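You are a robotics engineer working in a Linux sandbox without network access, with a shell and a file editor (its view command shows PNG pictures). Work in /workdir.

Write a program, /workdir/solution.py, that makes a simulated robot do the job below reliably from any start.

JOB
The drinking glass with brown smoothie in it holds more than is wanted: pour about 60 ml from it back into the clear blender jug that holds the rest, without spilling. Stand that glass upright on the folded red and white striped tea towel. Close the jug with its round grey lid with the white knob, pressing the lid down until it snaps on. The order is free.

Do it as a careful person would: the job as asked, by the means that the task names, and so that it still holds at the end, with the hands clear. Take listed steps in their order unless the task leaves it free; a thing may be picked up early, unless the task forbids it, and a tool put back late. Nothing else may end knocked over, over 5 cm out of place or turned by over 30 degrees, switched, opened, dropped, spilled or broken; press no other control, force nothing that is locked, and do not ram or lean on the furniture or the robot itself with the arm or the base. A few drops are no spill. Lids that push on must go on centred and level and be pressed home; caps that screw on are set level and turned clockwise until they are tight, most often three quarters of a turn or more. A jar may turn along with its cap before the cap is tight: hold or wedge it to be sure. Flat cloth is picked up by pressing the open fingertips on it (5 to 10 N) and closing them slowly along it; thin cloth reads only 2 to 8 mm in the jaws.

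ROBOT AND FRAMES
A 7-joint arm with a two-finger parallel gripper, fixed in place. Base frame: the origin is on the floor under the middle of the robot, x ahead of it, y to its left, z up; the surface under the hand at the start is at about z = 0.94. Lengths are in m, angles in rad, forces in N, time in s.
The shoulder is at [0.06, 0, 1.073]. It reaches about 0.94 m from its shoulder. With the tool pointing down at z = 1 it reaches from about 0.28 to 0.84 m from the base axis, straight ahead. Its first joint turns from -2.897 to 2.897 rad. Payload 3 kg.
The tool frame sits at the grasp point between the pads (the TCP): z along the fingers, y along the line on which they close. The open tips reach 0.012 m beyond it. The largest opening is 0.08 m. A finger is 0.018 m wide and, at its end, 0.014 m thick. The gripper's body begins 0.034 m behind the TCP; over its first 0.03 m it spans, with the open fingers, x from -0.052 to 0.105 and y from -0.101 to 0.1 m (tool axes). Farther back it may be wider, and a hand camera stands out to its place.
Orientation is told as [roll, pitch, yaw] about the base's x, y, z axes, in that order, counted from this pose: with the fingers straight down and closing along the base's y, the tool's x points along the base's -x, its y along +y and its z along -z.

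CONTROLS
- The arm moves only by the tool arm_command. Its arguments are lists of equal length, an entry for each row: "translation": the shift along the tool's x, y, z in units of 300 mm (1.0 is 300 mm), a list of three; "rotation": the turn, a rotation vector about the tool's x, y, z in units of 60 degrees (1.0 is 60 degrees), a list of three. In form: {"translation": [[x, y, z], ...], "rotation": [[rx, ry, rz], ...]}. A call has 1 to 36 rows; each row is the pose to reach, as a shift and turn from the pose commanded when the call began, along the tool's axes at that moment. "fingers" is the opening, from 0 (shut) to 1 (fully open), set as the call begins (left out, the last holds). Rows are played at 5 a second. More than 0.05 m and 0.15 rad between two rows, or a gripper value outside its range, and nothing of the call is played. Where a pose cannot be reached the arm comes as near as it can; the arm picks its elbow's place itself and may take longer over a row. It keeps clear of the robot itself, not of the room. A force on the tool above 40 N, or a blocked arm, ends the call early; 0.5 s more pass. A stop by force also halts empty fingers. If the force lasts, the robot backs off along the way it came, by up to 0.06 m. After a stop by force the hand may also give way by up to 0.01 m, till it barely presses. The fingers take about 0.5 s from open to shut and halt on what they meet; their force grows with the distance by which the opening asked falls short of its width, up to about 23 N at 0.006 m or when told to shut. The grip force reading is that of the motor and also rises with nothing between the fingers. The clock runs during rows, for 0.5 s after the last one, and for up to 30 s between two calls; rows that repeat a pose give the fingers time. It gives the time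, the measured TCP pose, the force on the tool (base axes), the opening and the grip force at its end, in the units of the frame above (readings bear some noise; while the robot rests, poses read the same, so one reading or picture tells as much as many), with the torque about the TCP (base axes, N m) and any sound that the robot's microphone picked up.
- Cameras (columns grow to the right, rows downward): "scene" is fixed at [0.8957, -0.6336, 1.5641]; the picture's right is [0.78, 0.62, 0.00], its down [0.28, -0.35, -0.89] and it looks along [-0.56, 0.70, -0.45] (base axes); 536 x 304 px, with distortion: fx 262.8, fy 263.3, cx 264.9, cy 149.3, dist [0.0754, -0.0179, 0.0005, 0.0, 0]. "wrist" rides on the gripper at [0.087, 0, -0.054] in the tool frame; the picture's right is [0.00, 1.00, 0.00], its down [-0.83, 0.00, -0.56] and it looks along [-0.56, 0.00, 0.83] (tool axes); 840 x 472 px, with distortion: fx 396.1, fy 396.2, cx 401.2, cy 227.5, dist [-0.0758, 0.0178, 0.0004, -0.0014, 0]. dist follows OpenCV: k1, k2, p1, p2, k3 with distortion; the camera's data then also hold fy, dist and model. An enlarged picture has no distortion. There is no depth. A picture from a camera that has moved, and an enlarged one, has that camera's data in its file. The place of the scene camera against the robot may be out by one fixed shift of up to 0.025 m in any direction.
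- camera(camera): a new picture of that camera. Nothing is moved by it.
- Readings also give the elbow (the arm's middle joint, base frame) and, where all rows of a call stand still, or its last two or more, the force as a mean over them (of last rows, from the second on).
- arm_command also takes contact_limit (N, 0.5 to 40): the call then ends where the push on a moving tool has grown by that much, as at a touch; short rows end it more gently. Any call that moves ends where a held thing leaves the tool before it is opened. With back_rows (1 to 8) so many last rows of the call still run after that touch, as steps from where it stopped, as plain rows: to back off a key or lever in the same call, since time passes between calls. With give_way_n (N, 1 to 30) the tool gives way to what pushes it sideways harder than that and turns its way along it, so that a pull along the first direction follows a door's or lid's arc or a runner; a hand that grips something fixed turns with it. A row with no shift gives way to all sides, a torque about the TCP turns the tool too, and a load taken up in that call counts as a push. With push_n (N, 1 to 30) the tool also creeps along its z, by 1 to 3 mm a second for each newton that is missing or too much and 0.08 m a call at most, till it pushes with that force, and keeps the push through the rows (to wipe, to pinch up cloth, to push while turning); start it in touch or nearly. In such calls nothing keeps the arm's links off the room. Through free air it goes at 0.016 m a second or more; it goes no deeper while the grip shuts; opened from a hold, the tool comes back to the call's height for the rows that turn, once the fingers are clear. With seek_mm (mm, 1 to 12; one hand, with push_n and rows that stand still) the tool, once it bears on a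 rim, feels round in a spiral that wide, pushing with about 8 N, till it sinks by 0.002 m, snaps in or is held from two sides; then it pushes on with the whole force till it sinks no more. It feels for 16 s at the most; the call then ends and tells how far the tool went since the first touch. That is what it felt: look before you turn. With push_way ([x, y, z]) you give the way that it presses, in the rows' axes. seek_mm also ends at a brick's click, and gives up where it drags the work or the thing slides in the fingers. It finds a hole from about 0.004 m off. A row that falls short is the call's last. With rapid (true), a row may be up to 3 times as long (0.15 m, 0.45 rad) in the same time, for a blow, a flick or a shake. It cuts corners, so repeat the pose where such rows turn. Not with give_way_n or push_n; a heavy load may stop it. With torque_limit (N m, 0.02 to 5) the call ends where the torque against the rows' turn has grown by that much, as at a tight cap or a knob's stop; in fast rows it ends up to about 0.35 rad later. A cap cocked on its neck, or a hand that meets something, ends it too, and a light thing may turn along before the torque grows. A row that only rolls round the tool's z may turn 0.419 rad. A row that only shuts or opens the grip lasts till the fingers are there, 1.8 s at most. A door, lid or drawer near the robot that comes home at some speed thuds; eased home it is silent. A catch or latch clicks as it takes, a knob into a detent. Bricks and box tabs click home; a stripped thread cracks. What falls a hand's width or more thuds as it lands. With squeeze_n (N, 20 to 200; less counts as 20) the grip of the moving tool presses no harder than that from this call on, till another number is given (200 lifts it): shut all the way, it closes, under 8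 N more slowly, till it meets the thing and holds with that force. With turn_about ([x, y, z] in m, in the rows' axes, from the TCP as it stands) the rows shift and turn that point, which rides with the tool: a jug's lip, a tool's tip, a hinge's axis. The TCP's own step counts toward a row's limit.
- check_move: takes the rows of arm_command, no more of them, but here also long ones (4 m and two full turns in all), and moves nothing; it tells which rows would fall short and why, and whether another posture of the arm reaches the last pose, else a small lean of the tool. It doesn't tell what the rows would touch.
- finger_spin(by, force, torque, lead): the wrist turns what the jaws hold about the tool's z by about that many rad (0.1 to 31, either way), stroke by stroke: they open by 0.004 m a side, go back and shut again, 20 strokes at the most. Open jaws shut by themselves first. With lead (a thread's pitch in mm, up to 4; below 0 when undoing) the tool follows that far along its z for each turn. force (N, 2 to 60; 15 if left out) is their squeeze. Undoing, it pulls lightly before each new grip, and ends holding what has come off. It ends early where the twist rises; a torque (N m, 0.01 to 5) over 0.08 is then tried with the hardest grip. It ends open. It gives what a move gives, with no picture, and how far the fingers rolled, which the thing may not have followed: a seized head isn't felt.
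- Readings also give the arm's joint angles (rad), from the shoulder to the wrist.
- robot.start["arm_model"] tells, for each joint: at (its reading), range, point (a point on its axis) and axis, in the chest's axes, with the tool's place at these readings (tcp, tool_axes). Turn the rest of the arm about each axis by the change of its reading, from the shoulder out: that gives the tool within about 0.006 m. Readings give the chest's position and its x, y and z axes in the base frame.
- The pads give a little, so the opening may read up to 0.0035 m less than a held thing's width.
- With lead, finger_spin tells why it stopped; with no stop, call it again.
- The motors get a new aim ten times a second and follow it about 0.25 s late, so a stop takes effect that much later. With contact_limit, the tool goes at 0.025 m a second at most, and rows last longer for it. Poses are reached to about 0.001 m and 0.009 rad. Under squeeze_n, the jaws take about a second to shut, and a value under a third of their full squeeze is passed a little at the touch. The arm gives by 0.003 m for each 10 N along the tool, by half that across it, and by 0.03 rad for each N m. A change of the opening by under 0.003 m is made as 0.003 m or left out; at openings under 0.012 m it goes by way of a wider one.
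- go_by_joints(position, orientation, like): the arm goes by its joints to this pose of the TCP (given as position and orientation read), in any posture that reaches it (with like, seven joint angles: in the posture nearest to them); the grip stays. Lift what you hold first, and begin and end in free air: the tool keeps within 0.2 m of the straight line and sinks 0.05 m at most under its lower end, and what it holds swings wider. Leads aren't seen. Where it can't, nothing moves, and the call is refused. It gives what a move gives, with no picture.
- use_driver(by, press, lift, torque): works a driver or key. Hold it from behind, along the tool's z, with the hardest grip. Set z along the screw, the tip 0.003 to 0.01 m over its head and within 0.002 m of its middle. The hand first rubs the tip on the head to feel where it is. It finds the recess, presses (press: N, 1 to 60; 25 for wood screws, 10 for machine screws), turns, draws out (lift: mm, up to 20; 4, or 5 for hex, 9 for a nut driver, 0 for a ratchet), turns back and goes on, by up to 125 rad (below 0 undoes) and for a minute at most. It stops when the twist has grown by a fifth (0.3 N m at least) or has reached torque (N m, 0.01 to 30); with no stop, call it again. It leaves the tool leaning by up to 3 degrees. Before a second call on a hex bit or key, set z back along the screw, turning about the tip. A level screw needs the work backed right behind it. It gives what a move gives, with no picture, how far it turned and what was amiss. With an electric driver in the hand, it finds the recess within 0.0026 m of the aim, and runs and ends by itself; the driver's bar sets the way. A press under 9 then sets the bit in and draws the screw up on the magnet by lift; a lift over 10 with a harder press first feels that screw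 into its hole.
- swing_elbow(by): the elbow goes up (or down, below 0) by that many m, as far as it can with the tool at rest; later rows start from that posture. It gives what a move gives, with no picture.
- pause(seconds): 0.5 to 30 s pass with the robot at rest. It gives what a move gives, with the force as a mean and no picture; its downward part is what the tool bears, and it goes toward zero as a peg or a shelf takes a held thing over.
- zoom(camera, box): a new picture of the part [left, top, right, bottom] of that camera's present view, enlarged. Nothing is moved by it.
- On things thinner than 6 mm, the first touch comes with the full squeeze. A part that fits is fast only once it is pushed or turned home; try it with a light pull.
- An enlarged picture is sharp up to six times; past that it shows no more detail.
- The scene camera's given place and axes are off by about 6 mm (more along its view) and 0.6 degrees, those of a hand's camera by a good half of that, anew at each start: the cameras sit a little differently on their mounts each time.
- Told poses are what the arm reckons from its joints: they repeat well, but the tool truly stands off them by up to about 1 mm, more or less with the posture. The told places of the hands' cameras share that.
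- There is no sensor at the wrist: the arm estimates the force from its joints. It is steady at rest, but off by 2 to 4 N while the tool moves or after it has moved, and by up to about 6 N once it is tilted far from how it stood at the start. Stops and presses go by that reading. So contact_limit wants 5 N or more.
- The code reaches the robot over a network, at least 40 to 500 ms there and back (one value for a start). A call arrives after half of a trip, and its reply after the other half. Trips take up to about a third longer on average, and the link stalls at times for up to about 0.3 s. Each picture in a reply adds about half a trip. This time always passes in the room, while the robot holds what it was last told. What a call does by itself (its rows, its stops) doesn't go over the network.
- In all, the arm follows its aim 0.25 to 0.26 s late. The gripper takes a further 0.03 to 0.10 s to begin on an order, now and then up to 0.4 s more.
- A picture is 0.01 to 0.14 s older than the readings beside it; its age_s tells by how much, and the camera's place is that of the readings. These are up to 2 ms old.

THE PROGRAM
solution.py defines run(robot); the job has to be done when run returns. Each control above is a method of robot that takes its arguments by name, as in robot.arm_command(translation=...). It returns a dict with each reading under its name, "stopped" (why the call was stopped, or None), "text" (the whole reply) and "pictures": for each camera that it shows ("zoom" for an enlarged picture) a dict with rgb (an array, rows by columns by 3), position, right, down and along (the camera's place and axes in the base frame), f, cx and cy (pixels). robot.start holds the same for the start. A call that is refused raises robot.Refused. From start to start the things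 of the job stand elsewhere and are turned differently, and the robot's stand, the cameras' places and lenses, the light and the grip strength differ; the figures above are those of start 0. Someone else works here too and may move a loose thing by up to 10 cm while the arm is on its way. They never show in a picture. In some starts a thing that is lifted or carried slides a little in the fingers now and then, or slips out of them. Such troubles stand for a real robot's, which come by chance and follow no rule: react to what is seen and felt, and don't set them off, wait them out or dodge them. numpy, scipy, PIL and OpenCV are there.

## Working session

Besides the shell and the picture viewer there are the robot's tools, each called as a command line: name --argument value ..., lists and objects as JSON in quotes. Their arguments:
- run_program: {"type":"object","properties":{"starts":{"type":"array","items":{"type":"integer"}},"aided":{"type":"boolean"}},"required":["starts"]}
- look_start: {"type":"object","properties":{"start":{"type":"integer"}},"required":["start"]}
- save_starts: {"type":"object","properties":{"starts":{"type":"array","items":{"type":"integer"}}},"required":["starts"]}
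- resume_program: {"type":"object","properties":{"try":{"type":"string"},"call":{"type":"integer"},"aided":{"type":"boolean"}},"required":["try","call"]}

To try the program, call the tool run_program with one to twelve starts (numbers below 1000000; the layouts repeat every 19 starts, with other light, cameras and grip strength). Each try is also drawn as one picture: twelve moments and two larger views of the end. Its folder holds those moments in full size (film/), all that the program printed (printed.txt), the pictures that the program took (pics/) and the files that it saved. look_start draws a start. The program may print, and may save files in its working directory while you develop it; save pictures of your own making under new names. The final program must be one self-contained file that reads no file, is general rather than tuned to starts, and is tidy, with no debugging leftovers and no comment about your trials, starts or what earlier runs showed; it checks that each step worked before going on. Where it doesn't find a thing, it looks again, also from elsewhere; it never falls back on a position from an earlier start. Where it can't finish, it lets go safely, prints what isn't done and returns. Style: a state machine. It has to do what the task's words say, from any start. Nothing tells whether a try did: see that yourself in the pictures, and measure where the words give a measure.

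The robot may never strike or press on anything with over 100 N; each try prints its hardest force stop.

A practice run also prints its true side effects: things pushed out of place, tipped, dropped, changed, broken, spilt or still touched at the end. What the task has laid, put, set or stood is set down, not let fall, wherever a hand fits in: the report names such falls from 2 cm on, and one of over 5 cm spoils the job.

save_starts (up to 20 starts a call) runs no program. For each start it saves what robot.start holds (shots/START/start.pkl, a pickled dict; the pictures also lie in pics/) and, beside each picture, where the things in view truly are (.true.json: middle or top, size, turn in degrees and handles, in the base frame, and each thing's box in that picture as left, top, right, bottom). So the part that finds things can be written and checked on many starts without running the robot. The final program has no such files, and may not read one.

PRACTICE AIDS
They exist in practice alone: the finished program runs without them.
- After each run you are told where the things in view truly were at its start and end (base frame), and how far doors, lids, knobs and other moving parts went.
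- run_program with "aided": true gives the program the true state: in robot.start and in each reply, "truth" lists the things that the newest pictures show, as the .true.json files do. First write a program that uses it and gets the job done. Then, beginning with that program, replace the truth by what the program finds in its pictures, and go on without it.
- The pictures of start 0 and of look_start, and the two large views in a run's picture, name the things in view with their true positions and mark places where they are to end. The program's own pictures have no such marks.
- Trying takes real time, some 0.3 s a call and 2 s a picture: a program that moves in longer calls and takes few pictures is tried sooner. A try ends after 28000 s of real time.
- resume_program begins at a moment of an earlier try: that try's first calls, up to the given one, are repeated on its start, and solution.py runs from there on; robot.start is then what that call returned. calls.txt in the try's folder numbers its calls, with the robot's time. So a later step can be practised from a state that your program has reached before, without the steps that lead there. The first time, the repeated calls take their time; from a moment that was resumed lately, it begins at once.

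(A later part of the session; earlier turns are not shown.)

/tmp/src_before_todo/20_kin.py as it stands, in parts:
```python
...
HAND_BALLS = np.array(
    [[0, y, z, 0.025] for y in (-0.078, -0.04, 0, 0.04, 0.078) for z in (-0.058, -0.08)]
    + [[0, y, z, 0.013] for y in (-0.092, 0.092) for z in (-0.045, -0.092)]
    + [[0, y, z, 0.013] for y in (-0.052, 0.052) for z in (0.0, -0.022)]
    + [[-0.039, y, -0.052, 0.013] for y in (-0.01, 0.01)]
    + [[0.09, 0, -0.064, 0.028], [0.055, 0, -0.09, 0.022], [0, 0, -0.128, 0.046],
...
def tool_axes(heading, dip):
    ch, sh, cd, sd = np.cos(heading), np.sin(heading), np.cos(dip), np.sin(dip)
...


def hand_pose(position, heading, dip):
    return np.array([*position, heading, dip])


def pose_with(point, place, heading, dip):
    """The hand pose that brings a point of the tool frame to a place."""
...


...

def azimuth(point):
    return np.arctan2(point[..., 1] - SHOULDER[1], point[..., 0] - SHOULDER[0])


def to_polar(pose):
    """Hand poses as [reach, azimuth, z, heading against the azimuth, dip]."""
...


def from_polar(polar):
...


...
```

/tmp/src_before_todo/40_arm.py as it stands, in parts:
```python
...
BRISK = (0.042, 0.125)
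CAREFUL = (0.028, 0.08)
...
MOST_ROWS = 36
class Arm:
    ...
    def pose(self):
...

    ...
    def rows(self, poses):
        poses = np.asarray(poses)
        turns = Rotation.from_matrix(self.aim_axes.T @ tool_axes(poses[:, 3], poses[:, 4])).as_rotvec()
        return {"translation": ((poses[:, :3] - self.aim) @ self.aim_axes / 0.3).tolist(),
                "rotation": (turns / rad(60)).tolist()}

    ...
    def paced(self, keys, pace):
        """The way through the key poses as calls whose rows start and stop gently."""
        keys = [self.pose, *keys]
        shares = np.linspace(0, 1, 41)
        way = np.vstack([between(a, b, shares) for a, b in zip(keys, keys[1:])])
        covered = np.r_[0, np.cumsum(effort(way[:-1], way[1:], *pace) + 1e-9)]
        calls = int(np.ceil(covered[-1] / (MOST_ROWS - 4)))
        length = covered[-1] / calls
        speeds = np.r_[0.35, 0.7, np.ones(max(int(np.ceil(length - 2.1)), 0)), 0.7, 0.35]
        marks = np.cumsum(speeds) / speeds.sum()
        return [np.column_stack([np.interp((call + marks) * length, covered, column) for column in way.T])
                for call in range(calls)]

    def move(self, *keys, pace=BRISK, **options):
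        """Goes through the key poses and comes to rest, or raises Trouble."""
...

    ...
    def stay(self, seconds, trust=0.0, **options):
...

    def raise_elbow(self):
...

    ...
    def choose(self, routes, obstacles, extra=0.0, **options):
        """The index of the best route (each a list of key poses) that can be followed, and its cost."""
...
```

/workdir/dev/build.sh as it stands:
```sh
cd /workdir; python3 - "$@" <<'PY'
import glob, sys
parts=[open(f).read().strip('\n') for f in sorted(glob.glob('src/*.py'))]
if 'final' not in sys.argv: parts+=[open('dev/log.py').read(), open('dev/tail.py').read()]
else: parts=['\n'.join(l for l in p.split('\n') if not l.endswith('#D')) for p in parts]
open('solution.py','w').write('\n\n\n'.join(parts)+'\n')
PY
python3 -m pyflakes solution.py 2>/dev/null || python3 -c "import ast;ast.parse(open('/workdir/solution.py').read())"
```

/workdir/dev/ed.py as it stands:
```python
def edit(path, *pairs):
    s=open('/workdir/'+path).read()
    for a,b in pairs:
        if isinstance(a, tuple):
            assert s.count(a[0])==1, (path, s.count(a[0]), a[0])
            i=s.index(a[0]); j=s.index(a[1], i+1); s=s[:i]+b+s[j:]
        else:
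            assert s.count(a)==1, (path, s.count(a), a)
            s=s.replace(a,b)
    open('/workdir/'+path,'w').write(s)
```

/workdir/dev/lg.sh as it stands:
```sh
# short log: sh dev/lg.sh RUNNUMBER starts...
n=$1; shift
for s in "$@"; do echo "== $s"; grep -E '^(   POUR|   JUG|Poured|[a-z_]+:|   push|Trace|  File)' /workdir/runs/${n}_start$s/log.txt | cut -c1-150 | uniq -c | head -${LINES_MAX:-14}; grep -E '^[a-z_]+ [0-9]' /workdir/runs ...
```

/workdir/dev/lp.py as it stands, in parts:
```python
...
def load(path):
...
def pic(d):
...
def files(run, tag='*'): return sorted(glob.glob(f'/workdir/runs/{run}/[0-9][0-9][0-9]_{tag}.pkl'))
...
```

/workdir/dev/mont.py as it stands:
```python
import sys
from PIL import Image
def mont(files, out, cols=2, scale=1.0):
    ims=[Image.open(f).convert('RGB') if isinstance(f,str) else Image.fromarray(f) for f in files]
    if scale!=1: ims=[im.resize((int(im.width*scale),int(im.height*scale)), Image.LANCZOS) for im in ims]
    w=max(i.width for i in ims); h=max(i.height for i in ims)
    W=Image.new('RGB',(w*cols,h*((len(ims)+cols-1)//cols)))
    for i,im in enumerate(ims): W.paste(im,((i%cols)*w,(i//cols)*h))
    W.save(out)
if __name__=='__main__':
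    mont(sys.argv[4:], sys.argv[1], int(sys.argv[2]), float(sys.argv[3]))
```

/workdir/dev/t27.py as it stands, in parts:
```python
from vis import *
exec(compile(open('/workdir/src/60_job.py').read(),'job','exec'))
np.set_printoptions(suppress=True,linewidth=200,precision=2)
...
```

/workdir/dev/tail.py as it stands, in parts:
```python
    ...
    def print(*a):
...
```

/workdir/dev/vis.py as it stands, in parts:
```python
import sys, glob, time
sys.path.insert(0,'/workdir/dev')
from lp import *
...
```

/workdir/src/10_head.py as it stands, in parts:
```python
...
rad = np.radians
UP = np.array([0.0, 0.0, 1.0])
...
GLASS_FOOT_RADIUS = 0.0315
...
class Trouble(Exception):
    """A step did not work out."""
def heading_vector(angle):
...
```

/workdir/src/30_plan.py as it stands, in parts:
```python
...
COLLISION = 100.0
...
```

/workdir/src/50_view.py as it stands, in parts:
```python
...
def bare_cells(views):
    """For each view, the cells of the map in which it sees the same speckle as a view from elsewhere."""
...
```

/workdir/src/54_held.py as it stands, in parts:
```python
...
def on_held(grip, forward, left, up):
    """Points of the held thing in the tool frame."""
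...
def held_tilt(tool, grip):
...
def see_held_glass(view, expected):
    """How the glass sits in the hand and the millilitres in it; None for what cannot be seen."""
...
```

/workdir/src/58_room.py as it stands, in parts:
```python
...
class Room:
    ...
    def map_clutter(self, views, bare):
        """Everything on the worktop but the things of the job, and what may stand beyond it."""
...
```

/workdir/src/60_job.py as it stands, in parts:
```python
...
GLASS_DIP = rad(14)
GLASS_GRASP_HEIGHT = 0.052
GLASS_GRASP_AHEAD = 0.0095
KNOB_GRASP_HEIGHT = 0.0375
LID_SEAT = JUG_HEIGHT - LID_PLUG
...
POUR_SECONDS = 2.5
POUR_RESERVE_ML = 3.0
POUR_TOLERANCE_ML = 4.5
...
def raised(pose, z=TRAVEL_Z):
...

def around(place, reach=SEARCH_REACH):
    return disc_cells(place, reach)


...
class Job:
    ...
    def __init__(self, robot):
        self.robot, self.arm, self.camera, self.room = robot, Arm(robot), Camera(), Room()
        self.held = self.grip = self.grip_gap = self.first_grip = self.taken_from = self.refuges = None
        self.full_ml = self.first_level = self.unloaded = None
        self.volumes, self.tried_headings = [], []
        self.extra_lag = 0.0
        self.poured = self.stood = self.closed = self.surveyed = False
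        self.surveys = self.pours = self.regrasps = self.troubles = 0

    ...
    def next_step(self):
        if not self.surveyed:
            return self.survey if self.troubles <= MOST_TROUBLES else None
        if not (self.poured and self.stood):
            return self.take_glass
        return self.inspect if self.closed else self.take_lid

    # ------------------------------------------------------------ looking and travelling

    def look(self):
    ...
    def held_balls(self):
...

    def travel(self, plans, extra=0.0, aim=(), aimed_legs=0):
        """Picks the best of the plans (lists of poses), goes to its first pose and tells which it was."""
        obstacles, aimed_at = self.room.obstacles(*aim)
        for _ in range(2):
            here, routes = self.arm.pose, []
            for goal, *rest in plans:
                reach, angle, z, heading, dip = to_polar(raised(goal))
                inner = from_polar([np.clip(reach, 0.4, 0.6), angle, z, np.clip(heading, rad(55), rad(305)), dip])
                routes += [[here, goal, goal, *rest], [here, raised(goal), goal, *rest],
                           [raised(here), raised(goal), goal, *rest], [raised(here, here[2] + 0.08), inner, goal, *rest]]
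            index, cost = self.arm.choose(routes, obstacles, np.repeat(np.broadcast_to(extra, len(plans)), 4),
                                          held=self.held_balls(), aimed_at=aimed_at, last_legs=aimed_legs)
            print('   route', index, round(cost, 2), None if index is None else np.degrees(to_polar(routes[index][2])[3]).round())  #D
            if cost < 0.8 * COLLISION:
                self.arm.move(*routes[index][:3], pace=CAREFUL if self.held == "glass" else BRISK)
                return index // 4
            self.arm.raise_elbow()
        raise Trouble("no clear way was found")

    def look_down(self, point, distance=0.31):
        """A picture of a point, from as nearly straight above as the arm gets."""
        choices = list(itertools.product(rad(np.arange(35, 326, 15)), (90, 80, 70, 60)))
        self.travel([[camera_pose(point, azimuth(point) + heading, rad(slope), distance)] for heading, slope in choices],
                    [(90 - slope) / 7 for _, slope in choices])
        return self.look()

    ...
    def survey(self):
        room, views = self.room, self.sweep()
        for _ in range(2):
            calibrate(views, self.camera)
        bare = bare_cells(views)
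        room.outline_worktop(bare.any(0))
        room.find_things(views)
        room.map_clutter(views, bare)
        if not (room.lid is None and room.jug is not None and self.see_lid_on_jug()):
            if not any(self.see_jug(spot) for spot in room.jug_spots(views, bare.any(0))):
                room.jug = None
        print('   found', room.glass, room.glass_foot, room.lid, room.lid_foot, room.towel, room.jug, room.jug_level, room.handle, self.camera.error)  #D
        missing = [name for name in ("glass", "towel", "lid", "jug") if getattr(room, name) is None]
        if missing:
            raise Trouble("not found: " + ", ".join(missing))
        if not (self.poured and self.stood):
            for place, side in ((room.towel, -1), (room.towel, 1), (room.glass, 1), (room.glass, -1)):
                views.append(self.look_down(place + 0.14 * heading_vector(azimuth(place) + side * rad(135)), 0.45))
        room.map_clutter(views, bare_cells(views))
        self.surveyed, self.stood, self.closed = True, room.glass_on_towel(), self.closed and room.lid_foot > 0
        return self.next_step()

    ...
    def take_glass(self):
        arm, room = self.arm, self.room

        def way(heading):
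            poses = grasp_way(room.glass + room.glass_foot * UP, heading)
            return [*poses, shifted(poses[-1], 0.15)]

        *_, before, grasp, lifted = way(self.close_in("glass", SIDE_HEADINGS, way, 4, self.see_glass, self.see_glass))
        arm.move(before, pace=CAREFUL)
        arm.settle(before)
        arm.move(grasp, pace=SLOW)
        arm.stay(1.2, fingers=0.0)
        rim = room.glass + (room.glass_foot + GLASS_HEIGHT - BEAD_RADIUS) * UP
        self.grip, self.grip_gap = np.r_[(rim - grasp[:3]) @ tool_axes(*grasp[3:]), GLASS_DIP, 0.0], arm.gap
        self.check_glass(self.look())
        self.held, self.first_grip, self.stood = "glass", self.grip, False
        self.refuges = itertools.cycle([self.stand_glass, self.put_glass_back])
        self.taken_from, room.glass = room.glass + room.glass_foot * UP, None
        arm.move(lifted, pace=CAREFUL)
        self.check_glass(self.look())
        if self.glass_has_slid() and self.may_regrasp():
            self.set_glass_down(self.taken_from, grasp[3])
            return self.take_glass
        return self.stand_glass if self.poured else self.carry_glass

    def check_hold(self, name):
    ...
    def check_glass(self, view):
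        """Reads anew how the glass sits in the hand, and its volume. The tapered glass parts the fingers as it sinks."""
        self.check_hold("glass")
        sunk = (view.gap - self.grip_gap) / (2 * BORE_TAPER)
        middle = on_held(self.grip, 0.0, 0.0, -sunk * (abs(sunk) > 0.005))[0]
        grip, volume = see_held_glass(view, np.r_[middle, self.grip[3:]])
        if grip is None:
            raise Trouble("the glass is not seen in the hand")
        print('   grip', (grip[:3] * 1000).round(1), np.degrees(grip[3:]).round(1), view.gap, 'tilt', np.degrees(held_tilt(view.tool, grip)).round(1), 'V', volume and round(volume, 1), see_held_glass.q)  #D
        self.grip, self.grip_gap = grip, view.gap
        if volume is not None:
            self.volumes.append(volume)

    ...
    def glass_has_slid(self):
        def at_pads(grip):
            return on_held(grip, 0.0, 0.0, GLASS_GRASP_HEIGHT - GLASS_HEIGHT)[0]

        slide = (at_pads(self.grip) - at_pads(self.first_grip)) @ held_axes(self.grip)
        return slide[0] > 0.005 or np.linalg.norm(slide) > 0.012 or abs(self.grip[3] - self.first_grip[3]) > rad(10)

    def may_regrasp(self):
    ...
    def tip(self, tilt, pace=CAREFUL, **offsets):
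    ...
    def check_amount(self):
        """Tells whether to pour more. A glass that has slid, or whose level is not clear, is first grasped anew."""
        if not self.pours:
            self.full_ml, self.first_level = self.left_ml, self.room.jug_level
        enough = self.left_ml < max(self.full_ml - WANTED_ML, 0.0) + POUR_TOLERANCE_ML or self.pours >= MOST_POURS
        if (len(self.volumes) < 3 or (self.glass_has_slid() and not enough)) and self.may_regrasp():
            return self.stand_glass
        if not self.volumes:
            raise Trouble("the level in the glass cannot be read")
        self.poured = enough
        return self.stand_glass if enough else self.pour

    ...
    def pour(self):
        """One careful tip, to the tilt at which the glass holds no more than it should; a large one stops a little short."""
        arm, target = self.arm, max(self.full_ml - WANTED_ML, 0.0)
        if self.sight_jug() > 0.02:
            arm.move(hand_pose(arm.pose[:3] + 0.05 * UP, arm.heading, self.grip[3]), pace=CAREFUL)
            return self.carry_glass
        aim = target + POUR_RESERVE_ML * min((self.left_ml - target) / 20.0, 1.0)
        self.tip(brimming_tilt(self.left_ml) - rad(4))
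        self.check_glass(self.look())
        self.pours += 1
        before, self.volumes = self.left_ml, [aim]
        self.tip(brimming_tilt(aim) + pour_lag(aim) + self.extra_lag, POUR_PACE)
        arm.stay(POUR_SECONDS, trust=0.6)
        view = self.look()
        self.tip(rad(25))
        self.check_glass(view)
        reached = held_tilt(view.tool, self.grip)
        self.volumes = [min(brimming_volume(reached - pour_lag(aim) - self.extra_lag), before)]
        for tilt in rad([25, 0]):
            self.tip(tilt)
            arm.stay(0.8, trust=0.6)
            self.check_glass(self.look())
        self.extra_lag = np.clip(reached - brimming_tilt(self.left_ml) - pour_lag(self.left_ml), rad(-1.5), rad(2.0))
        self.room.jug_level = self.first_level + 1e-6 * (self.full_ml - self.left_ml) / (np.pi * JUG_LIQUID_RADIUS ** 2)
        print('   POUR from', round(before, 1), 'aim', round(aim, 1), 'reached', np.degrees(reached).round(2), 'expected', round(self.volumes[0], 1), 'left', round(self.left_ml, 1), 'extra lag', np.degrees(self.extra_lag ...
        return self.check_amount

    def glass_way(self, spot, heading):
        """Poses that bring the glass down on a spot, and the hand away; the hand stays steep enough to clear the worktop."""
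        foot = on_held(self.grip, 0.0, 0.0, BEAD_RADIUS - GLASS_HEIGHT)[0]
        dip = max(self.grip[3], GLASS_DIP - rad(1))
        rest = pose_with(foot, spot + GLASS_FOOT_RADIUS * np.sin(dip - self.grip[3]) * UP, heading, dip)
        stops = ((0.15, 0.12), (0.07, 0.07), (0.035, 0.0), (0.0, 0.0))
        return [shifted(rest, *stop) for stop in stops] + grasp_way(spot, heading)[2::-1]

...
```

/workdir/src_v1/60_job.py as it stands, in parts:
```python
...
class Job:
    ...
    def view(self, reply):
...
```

```bash
cd /workdir && cat > /tmp/e5.py <<'EOF'
import sys; sys.path.insert(0,'/workdir/dev')
from ed import edit
edit('src/60_job.py',
 ("GLASS_GRASP_HEIGHT = 0.052\nGLASS_GRASP_AHEAD = 0.0095\n","GLASS_GRASP_HEIGHT = 0.060\nGLASS_GRASP_AHEAD = 0.0095\nGLASS_SQUEEZE = 20\nLID_SQUEEZE = 200\n"),
 ("POUR_RESERVE_ML = 3.0","POUR_RESERVE_ML = 1.5"),
 (("    def travel(self", "    def look_down"), '''    def travel(self, plans, extra=0.0, aim=(), aimed_legs=0):
        """Picks the best of the plans (lists of poses), goes to its first pose and tells which it was."""
        obstacles, aimed_at = self.room.obstacles(*aim)
        for _ in range(2):
            routes = [[*detour, *plan] for plan in plans for detour in detours(self.arm.pose, plan[0], self.held)]
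            each = len(routes) // len(plans)
            index, cost = self.arm.choose(routes, obstacles, np.repeat(np.broadcast_to(extra, len(plans)), each),
                                          held=self.held_balls(), aimed_at=aimed_at, last_legs=aimed_legs)
            print('   route', index, index and index % each, round(cost, 2), None if index is None else np.degrees(to_polar(routes[index][3])[3]).round())  #D
            if cost < 0.8 * COLLISION:
                self.arm.move(*routes[index][:4], pace=CAREFUL if self.held == "glass" else BRISK)
                return index // each
            self.arm.raise_elbow()
        raise Trouble("no clear way was found")

'''),
 ('''def around(place''', '''def detours(here, goal, held):
    """Ways to a goal, three poses each: straight, by way of the travel height, and by way of a place to turn the wrist."""
    start, end = to_polar(raised(here)), to_polar(raised(goal))
    reach, angle, z, heading, dip = end
    inner = from_polar([np.clip(reach, 0.4, 0.6), angle, z, np.clip(heading, rad(55), rad(305)), dip])
    turning = from_polar([0.36, (start[1] + angle) / 2, max(start[2], z), np.pi, dip if held else rad(75)])
    return [[here, here, goal], [here, here, raised(goal)], [here, raised(here), raised(goal)],
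            [here, raised(here, here[2] + 0.08), inner], [raised(here), turning, raised(goal)]]


def around(place'''),
 (("        if not (self.poured and self.stood):\n            for place, side", "        room.map_clutter(views, bare_cells(views))"), '''        if not (self.poured and self.stood):
            for place, side in ((room.towel, -1), (room.towel, 1), (room.glass, 1), (room.glass, -1)):
                beside = to_polar(hand_pose(place + 0.14 * heading_vector(azimuth(place) + side * rad(135)), 0.0, 0.0))
                views.append(self.look_down(from_polar([np.clip(beside[0], 0.3, 0.72), *beside[1:]])[:3], 0.45))
'''),
 ("        arm.stay(1.2, fingers=0.0)\n        rim =", "        arm.stay(1.6, fingers=0.0, squeeze_n=GLASS_SQUEEZE)\n        rim ="),
 ("        arm.stay(1.2, fingers=0.0)\n        self.check_hold(\"lid\")", "        arm.stay(1.2, fingers=0.0, squeeze_n=LID_SQUEEZE)\n        self.check_hold(\"lid\")"),
 ('''        self.check_glass(self.look())
        self.held, self.first_grip''', '''        self.check_glass(self.look())
        if not self.grip_seen:
            raise Trouble("the glass is not seen in the hand")
        self.held, self.first_grip'''),
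 ("self.poured = self.stood = self.closed = self.surveyed = False", "self.poured = self.stood = self.closed = self.surveyed = self.grip_seen = False"),
 (("        middle = on_held(self.grip, 0.0, 0.0, -sunk", "        if volume is not None:\n            self.volumes"), '''        felt = np.r_[on_held(self.grip, 0.0, 0.0, -sunk * (abs(sunk) > 0.004))[0], self.grip[3:]]
        grip, volume = see_held_glass(view, felt)
        self.grip_seen = grip is not None
        self.grip, self.grip_gap = grip if self.grip_seen else felt, view.gap
        print('   grip', (self.grip[:3] * 1000).round(1), np.degrees(self.grip[3:]).round(1), view.gap, self.grip_seen, 'tilt', np.degrees(held_tilt(view.tool, self.grip)).round(1), 'V', volume and round(volume, 1), see_held_glass.q)  #D
'''),
 ('''        return slide[0] > 0.005 or np.linalg.norm(slide) > 0.012 or abs(self.grip[3] - self.first_grip[3]) > rad(10)''',
  '''        turn = abs(self.grip[3] - self.first_grip[3])
        return not self.grip_seen or slide[0] > 0.006 or np.linalg.norm(slide) > 0.014 or turn > rad(10)'''),
 ('''        if (len(self.volumes) < 3 or (self.glass_has_slid() and not enough)) and self.may_regrasp():''',
  '''        sure = sum(abs(volume - self.left_ml) < 3.0 for volume in self.volumes) >= 2
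        if (not sure or (self.glass_has_slid() and not enough)) and self.may_regrasp():'''),
 ("        self.tip(rad(25))\n","        self.tip(rad(12))\n"),
 ("for tilt in rad([25, 0]):","for tilt in rad([12, 0]):"),
 (('''        dip = max(self.grip[3], GLASS_DIP - rad(1))''', "        stops = ((0.15, 0.12)"), '''        for dip in max(self.grip[3], GLASS_DIP - rad(4)) + rad(np.arange(20)):
            rest = pose_with(foot, spot + GLASS_FOOT_RADIUS * np.sin(dip - self.grip[3]) * UP, heading, dip)
            if hand_bottom(rest) > spot[2] + 0.004:
                break
'''),
)
edit('src/20_kin.py', ('''def azimuth(point)''','''def hand_bottom(pose):
    return (pose[2] + HAND_BALLS[:, :3] @ tool_axes(*pose[3:])[2] - HAND_BALLS[:, 3]).min()


def azimuth(point)'''))
EOF
python3 /tmp/e5.py && sh dev/build.sh
```

```text
(no output)
```

run_program --starts '[46,47,49,52,53,54]' --aided true

```text
start 46: the program ran to its end; ended at 760 s after 471 calls; force stops 0; side effects: none; picture: runs/017_start46/film.png
truly, at the start (base frame, m): patterned glass middle [0.721, -0.183, 0.997], turned -101.0 degrees; blender jug middle [0.596, 0.351, 1.063], turned 69.0 degrees; folded tea towel middle [0.515, 0.042, 0.948], turned 126.0 degrees
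truly, at the end (base frame, m): patterned glass middle [0.721, -0.183, 0.997], turned -101.0 degrees; blender jug middle [0.596, 0.351, 1.063], turned 69.0 degrees; folded tea towel middle [0.515, 0.042, 0.948], turned 126.0 degrees; blender lid middle [0.58, -0.27, 0.964], turned -90.0 degrees; spinach leaf middle [0.568, -0.374, 0.959], turned 21.0 degrees; spinach leaf middle [0.567, -0.441, 0.959], turned 38.0 degrees; spinach leaf middle [0.493, -0.413, 0.96], turned -101.0 degrees; wooden board middle [0.535, -0.472, 0.948], turned -90.0 degrees; spinach leaf middle [0.584, -0.488, 0.96], turned -128.0 degrees; jabuticaba berry middle [0.714, -0.444, 0.957], turned 146.0 degrees; jabuticaba berry middle [0.733, -0.428, 0.957], turned 98.0 degrees; berry dish middle [0.735, -0.455, 0.96], turned -90.0 degrees; jabuticaba berry middle [0.734, -0.458, 0.956], turned -88.0 degrees; jabuticaba berry middle [0.715, -0.475, 0.956], turned -167.0 degrees; jabuticaba berry middle [0.753, -0.439, 0.956], turned 52.0 degrees; jabuticaba berry middle [0.735, -0.484, 0.957], turned -41.0 degrees
truly, parts that move: drive coupling turns from 0 (shut) to 360 (open) degrees: 0 at the start, 0 to 0 on the way, 0 at the end; pulse button slides from 0 (shut) to 4 (open) mm: -0 at the start, -0 to -0 on the way, -0 at the end; blender speed dial turns from 0 (shut) to 135 (open) degrees: 0 at the start, 0 to 0 on the way, 0 at the end

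start 47: the program ran to its end; ended at 1046 s after 465 calls; force stops 0; side effects: none; picture: runs/017_start47/film.png
truly, at the start (base frame, m): patterned glass middle [0.421, -0.563, 0.997], turned 20.0 degrees; blender jug middle [0.675, -0.154, 1.063], turned -42.0 degrees; folded tea towel middle [0.272, -0.148, 0.948], turned 53.0 degrees
truly, at the end (base frame, m): patterned glass middle [0.274, -0.148, 1.013], turned 135.0 degrees; blender jug middle [0.675, -0.154, 1.063], turned -42.0 degrees; folded tea towel middle [0.271, -0.146, 0.948], turned 53.0 degrees; blender lid middle [0.221, -0.597, 0.964], turned -128.0 degrees; spinach leaf middle [0.137, -0.666, 0.959], turned -24.0 degrees; spinach leaf middle [0.09, -0.713, 0.959], turned -7.0 degrees; spinach leaf middle [0.057, -0.64, 0.96], turned -146.0 degrees; wooden board middle [0.045, -0.712, 0.948], turned -135.0 degrees; jabuticaba berry middle [0.191, -0.818, 0.957], turned 101.0 degrees; jabuticaba berry middle [0.216, -0.821, 0.957], turned 53.0 degrees; spinach leaf middle [0.068, -0.758, 0.96], turned -173.0 degrees; berry dish middle [0.198, -0.841, 0.96], turned -135.0 degrees; jabuticaba berry middle [0.222, -0.843, 0.956], turned 7.0 degrees; jabuticaba berry middle [0.196, -0.843, 0.956], turned -133.0 degrees; jabuticaba berry middle [0.17, -0.841, 0.956], turned 148.0 degrees; jabuticaba berry middle [0.177, -0.862, 0.957], turned -86.0 degrees
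truly, parts that move: kitchen light dimmer knob turns from 0 (shut) to 270 (open) degrees: 270 at the start, 270 to 270 on the way, 270 at the end; drive coupling turns from 0 (shut) to 360 (open) degrees: 0 at the start, 0 to 0 on the way, 0 at the end; blender speed dial turns from 0 (shut) to 135 (open) degrees: 0 at the start, 0 to 0 on the way, 0 at the end; pulse button slides from 0 (shut) to 4 (open) mm: -0 at the start, -0 to -0 on the way, -0 at the end

start 49: the program ran to its end; ended at 405 s after 204 calls; force stops 0; side effects: none; picture: runs/017_start49/film.png
truly, at the start (base frame, m): patterned glass middle [0.904, -0.026, 0.997], turned -3.0 degrees; blender jug middle [0.42, 0.233, 1.063], turned 22.0 degrees; folded tea towel middle [0.292, -0.168, 0.948], turned 2.0 degrees
truly, at the end (base frame, m): patterned glass middle [0.293, -0.169, 1.013], turned 148.0 degrees; blender jug middle [0.42, 0.233, 1.063], turned 22.0 degrees; folded tea towel middle [0.292, -0.168, 0.948], turned 2.0 degrees
truly, parts that move: drive coupling turns from 0 (shut) to 360 (open) degrees: 0 at the start, 0 to 0 on the way, 0 at the end; pulse button slides from 0 (shut) to 4 (open) mm: -0 at the start, -0 to -0 on the way, -0 at the end; blender speed dial turns from 0 (shut) to 135 (open) degrees: 0 at the start, 0 to 0 on the way, 0 at the end

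start 52: the program ran to its end; ended at 222 s after 112 calls; force stops 0; side effects: none; picture: runs/017_start52/film.png
truly, at the start (base frame, m): patterned glass middle [0.909, -0.321, 0.997], turned 8.0 degrees; blender jug middle [0.388, 0.227, 1.063], turned 133.0 degrees; folded tea towel middle [0.594, -0.083, 0.948], turned 61.0 degrees
truly, at the end (base frame, m): patterned glass middle [0.599, -0.082, 1.013], turned 70.0 degrees; blender jug middle [0.388, 0.227, 1.063], turned 133.0 degrees; folded tea towel middle [0.594, -0.083, 0.948], turned 61.0 degrees; blender lid middle [0.372, 0.244, 1.199], turned 21.0 degrees; spinach leaf middle [0.568, -0.424, 0.959], turned 21.0 degrees
truly, parts that move: drive coupling turns from 0 (shut) to 360 (open) degrees: 0 at the start, 0 to 0 on the way, 0 at the end; blender speed dial turns from 0 (shut) to 135 (open) degrees: 0 at the start, 0 to 0 on the way, 0 at the end; pulse button slides from 0 (shut) to 4 (open) mm: -0 at the start, -0 to -0 on the way, -0 at the end

start 53: the program ran to its end; ended at 738 s after 340 calls; force stops 0; side effects: none; picture: runs/017_start53/film.png
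truly, at the start (base frame, m): patterned glass middle [0.807, 0.081, 0.997], turned 114.0 degrees; blender jug middle [0.615, 0.381, 1.063], turned -101.0 degrees; folded tea towel middle [0.38, 0.096, 0.948], turned 58.0 degrees
truly, at the end (base frame, m): patterned glass middle [0.378, 0.098, 1.013], turned 154.0 degrees; blender jug middle [0.615, 0.381, 1.063], turned -101.0 degrees; folded tea towel middle [0.38, 0.096, 0.948], turned 58.0 degrees; banana middle [0.825, 0.39, 1.024], turned -90.0 degrees; banana middle [0.854, 0.339, 1.026], turned -90.0 degrees; drive coupling middle [0.6, 0.625, 1.081], turned to 0.0 degrees (shut 0.0, open 360.0); banana middle [0.899, 0.324, 1.037], turned -90.0 degrees; banana middle [0.836, 0.347, 0.981], turned -90.0 degrees; banana middle [0.827, 0.42, 0.979], turned -90.0 degrees; banana middle [0.877, 0.322, 0.98], turned -90.0 degrees; banana crown middle [0.922, 0.415, 1.032], turned -90.0 degrees; blender base middle [0.597, 0.625, 1.005], turned -90.0 degrees; banana middle [0.847, 0.475, 0.98], turned -90.0 degrees; banana middle [0.936, 0.323, 1.007], turned -90.0 degrees; banana middle [0.918, 0.342, 0.975], turned -90.0 degrees
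truly, parts that move: drive coupling turns from 0 (shut) to 360 (open) degrees: 0 at the start, 0 to 0 on the way, 0 at the end; pulse button slides from 0 (shut) to 4 (open) mm: -0 at the start, -0 to -0 on the way, -0 at the end; blender speed dial turns from 0 (shut) to 135 (open) degrees: 0 at the start, 0 to 0 on the way, 0 at the end

start 54: the program ran to its end; ended at 265 s after 135 calls; force stops 0; side effects: none; picture: runs/017_start54/film.png
truly, at the start (base frame, m): patterned glass middle [0.603, -0.117, 0.997], turned -91.0 degrees; blender jug middle [0.452, 0.253, 1.063], turned 145.0 degrees; folded tea towel middle [0.277, -0.249, 0.948], turned -54.0 degrees
truly, at the end (base frame, m): patterned glass middle [0.279, -0.249, 1.013], turned -102.0 degrees; blender jug middle [0.451, 0.253, 1.063], turned 145.0 degrees; folded tea towel middle [0.277, -0.249, 0.948], turned -54.0 degrees; spinach leaf middle [0.493, -0.463, 0.96], turned -101.0 degrees
truly, parts that move: drive coupling turns from 0 (shut) to 360 (open) degrees: 0 at the start, 0 to 0 on the way, 0 at the end; pulse button slides from 0 (shut) to 4 (open) mm: -0 at the start, -0 to -0 on the way, -0 at the end; blender speed dial turns from 0 (shut) to 135 (open) degrees: 0 at the start, 0 to 0 on the way, 0 at the end
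```

```bash
cd /workdir && sh dev/lg.sh 017 46 47 49 52 53 54; head -14 runs/017_start46/log.txt | cut -c1-150; grep check_move runs/017_start46/trace.txt | head -3 | cut -c1-500
```

```text
== 46
      9 take_glass: no clear way was found
      1 Poured about 0 ml. Not done: pouring the right amount, standing the glass on the towel, closing the jug.
survey take_glass recover survey take_glass recover survey take_glass recover survey take_glass recover survey take_glass recover survey take_glass recover survey take_glass recover survey take_glass recover survey take_glass recover 
== 47
      1    POUR from 93.5 aim 34.9 reached 77.55 expected 34.0 left 34.0 extra lag -0.05 poured 59.5
      1    JUG SAYS 59.9 handle 2.443460952792061
      1 seat_lid: no clear way was found
      1    JUG SAYS 62.1 handle None
      1 seat_lid: no clear way was found
      1    JUG SAYS 60.1 handle None
      1 seat_lid: no clear way was found
      1    JUG SAYS 59.5 handle 2.443460952792061
      1 take_lid: no clear way was found
      1    JUG SAYS 60.1 handle None
      1 seat_lid: no clear way was found
      1    JUG SAYS 59.0 handle 2.443460952792061
      1 seat_lid: no clear way was found
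      1    JUG SAYS 61.1 handle 2.443460952792061
survey take_glass take_glass carry_glass check_amount pour check_amount stand_glass take_lid seat_lid recover put_lid_back recover survey take_lid seat_lid recover put_lid_back recover survey take_lid seat_lid recover put_lid_back recover survey take_lid recover survey take_lid seat_lid recover put_lid_back recover survey take_lid seat_lid recover put_lid_back recover 
== 49
      1 survey: no clear way was found
      1 survey: not found: glass
      1    POUR from 89.5 aim 30.7 reached 78.82 expected 28.7 left 28.9 extra lag -0.01 poured 60.2
      1    JUG SAYS 57.3 handle 3.5604716740684323
      1    push [0.4405 0.2414 1.2114] [-1.47 -1.   13.02] 
      1    push [0.4404 0.2413 1.2101] [ 0.59 -0.28 20.47] snap
      1 inspect: the lid is not seen on the jug
      1 Poured about 60 ml. The job is done.
survey recover survey recover survey take_glass carry_glass check_amount pour check_amount stand_glass take_lid seat_lid press_lid inspect recover survey inspect 
== 52
      1    POUR from 88.1 aim 29.7 reached 78.85 expected 28.7 left 28.4 extra lag -0.12 poured 59.8
      1    JUG SAYS 60.7 handle None
      1    push [0.3727 0.2442 1.2103] [ 0.44  1.9  13.23] 
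      1    push [0.3728 0.2446 1.2095] [-0.98  3.12 20.05] snap
      1 Poured about 60 ml. The job is done.
survey take_glass carry_glass check_amount pour check_amount stand_glass take_lid seat_lid press_lid inspect 
== 53
      1    POUR from 102.6 aim 44.1 reached 76.22 expected 40.2 left 41.5 extra lag 0.24 poured 61.1
      1    JUG SAYS 60.3 handle 1.6406094968746698
      1 seat_lid: no clear way was found
      1 survey: not found: jug
      1    JUG SAYS 60.5 handle 1.6057029118347832
      1 take_lid: no clear way was found
      1    JUG SAYS 65.1 handle 1.6406094968746698
      1 take_lid: no clear way was found
      1    JUG SAYS 62.3 handle 1.6755160819145565
      1 take_lid: no clear way was found
      1    JUG SAYS 62.8 handle 1.6755160819145565
      1 take_lid: no clear way was found
      1    JUG SAYS 61.7 handle 1.6057029118347832
      1 take_lid: no clear way was found
survey take_glass carry_glass check_amount pour check_amount stand_glass take_lid seat_lid recover put_lid_back recover survey recover survey take_lid recover survey take_lid recover survey take_lid recover survey take_lid recover survey take_lid recover survey take_lid recover survey take_lid recover 
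== 54
      1    POUR from 90.0 aim 31.6 reached 78.71 expected 29.0 left 31.1 extra lag 0.42 poured 58.9
      1    JUG SAYS 61.8 handle 5.654866776461628
      1    push [0.4347 0.2669 1.2107] [ 0.76  4.19 12.48] snap
      1 inspect: the lid is not seen on the jug
      1 Poured about 59 ml. The job is done.
survey take_glass carry_glass check_amount pour check_amount stand_glass take_lid seat_lid press_lid inspect recover survey inspect 
survey 0.0
   route 42 2 0.06 68.0
   jug (array([0.6037, 0.376 , 0.94  ]), np.float64(0.13799368214962007))
   found [ 0.7208 -0.1811  0.94  ] 0.0 [ 0.5805 -0.2685  0.94  ] 0.0 [0.5124 0.0438 0.94  ] [0.6037 0.376  0.94  ] 0.13799368214962007 4.3633231299858
   route 102 2 0.32 116.0
   route 101 1 0.1 116.0
   route 41 1 0.24 69.0
   route 40 0 0.15 69.0
take_glass 58.9
   route None None inf None
   route None None inf None
take_glass: no clear way was found
recover 71.7
survey 74.3
check_move would fall short: row 10, 11, 12, 13, 14, 15, 16, 17, 18, 19, 20, 21, 22, 23, 24, 25, 26, 27, 28, 29, 30, 31, 32 (row 10: joint 2, 7 at its end (1 is at the shoulder); short by 0.029 m and 2.321 rad; another posture of the arm reaches the last pose)
check_move would fall short: row 10, 11, 12, 13, 14, 15, 16, 17, 18, 19, 20, 21, 22, 23, 24, 25, 26, 27, 28, 29, 30, 31, 32 (row 10: joint 2, 7 at its end (1 is at the shoulder); short by 0.025 m and 2.199 rad; another posture of the arm reaches the last pose)
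check_move would fall short: row 10, 11, 12, 13, 14, 15, 16, 17, 18, 19, 20, 21, 22, 23, 24, 25, 26, 27, 28, 29, 30, 31, 32 (row 10: joint 2, 7 at its end (1 is at the shoulder); short by 0.024 m and 2.147 rad; another posture of the arm reaches the last pose)
```

```bash
cd /workdir && for s in 47 53 49; do grep -B12 -m1 -A3 "no clear way" runs/017_start$s/log.txt | cut -c1-170; grep check_move runs/017_start$s/trace.txt | sed 's/row [0-9, ]* (/(/' | head -5 | cut -c1-300; done; grep -B5 -A6 "lid is not seen on" runs/017_start54/log.txt | cut -c1-200
```

```text
   towel [-0.002  0.     0.   ] (0.73, np.float64(0.003))
take_lid 212.5
   route 60 0 0.59 84.0
   jug (array([ 0.6926, -0.1705,  0.94  ]), np.float64(0.14806232429656155))
   JUG SAYS 59.9 handle 2.443460952792061
   route 5 0 0.74 97.0
   lid [ 0.2197 -0.6017  0.94  ] 0.0007
   lid [ 0.2194 -0.6019  0.94  ] 0.0004
   lid grip [-0.6  1.2 19.4] [89.4  0.3] 0.0375 0.91
seat_lid 237.0
   route None None inf None
   route None None inf None
seat_lid: no clear way was found
recover 241.6
put_lid_back 245.1
   route 13 3 2.14 120.0
check_move would fall short: (row 12: the arm is stretched; short by 0.053 m and 4.695 rad; another posture of the arm reaches the last pose)
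check_move would fall short: (row 11: joint 7 at its end (1 is at the shoulder); short by 0.016 m and 1.588 rad; another posture of the arm reaches the last pose)
check_move would fall short: (row 11: joint 7 at its end (1 is at the shoulder); short by 0.015 m and 1.501 rad; another posture of the arm reaches the last pose)
check_move would fall short: (row 11: joint 7 at its end (1 is at the shoulder); short by 0.013 m and 1.414 rad; another posture of the arm reaches the last pose)
check_move would fall short: (row 11: joint 7 at its end (1 is at the shoulder); short by 0.011 m and 1.344 rad; another posture of the arm reaches the last pose)
   towel [ 0.003 -0.005  0.   ] (0.73, np.float64(0.003))
take_lid 153.1
   route 61 1 0.42 84.0
   jug (array([0.6109, 0.3575, 0.94  ]), np.float64(0.14804854912258542))
   JUG SAYS 60.3 handle 1.6406094968746698
   route 0 0 0.42 77.0
   lid [ 0.6298 -0.2202  0.94  ] 0.0009
   lid [ 0.6298 -0.2203  0.94  ] 0.0001
   lid grip [ 0.2  0.2 19.1] [88.7  0.8] 0.0371 0.86
seat_lid 175.7
   route None None inf None
   route None None inf None
seat_lid: no clear way was found
recover 179.5
put_lid_back 182.6
   route 5 0 2.42 100.0
survey 0.0
   route 82 2 0.37 100.0
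   jug (array([0.4417, 0.2425, 0.94  ]), np.float64(0.14035620690974276))
   found [ 0.9043 -0.0254  0.94  ] 0.0 [ 0.5808 -0.319   0.94  ] 0.0 [ 0.2938 -0.168   0.94  ] [0.4417 0.2425 0.94  ] 0.14035620690974276 None [ 0.0017  0.0024 -0.0024 -0
   route 121 1 0.31 131.0
   route 101 1 0.14 117.0
   route None None inf None
   route None None inf None
survey: no clear way was found
recover 64.0
survey 66.6
   route 0 0 0.31 180.0
check_move would fall short: (row 26: the arm is stretched; short by 0.038 m and 5.568 rad; another posture of the arm reaches the last pose)
check_move would fall short: (row 26: the arm is stretched; short by 0.04 m and 5.864 rad; another posture of the arm reaches the last pose)
check_move would fall short: (row 25: the arm is stretched; short by 0.035 m and 5.253 rad; another posture of the arm reaches the last pose)
check_move would fall short: (row 26: the arm is stretched; short by 0.049 m and 5.603 rad; another posture of the arm reaches the last pose)
check_move would fall short: (row 26: the arm is stretched; short by 0.049 m and 5.603 rad; another posture of the arm reaches the last pose)
   touch True 0.0001 [0.2 1.8 0.7] 
press_lid 185.5
   push [0.4347 0.2669 1.2107] [ 0.76  4.19 12.48] snap
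inspect 195.5
   route 300 0 0.41 255.0
inspect: the lid is not seen on the jug
recover 199.7
survey 202.5
   route 0 0 0.37 180.0
   route 82 2 0.22 100.0
   found [ 0.2789 -0.2498  0.94  ] 0.017 [0.432  0.2652 0.94  ] 0.235 [ 0.2776 -0.2488  0.94  ] [0.432  0.2652 0.94  ] 0.1472000611653347 5.654866776461628 [ 0.0005  0.0009 -0.005   0.0035  0.0026 -0.
inspect 250.8
```

```bash
cd /workdir && cat > /tmp/e6.py <<'EOF'
import sys; sys.path.insert(0,'/workdir/dev')
from ed import edit
edit('src/40_arm.py',
 ('''        return {"translation": ((poses''', '''        for before, turn in zip(turns, turns[1:]):
            whole = 2 * np.pi * turn / max(np.linalg.norm(turn), 1e-9)
            turn[:] = min((turn, turn - whole), key=lambda option: np.linalg.norm(option - before))
        return {"translation": ((poses'''),
 ("calls = int(np.ceil(covered[-1] / (MOST_ROWS - 4)))", "calls = int(np.ceil(covered[-1] / min(MOST_ROWS - 4, 0.9 * np.pi / pace[1])))"))
EOF
python3 /tmp/e6.py; python3 - <<'EOF'
import sys; sys.path.insert(0,'/workdir/dev')
from lp import *
ims=[pic(load(files(f'017_start{s}','inspect')[0]))['rgb'] for s in (49,54)]
a=files('017_start49'); print([f.split('/')[-1] for f in a[:34]])
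ims+=[pic(load(a[i]))['rgb'] for i in (16,17,18,19)]
mont(ims,'/workdir/pics/a.png',2,0.8)
EOF
```

```text
['000_start.pkl', '001_audit.pkl', '002_survey.pkl', '003_survey.pkl', '004_survey.pkl', '005_survey.pkl', '006_survey.pkl', '007_survey.pkl', '008_survey.pkl', '009_survey.pkl', '010_survey.pkl', '011_survey.pkl', '012_survey.pkl', '013_survey.pkl', '014_survey.pkl', '015_survey.pkl', '016_survey.pkl', '017_survey.pkl', '018_survey.pkl', '019_survey.pkl', '020_survey.pkl', '021_survey.pkl', '022_survey.pkl', '023_survey.pkl', '024_survey.pkl', '025_survey.pkl', '026_survey.pkl', '027_survey.pkl', '028_survey.pkl', '029_survey.pkl', '030_survey.pkl', '031_survey.pkl', '032_survey.pkl', '033_survey.pkl']
```

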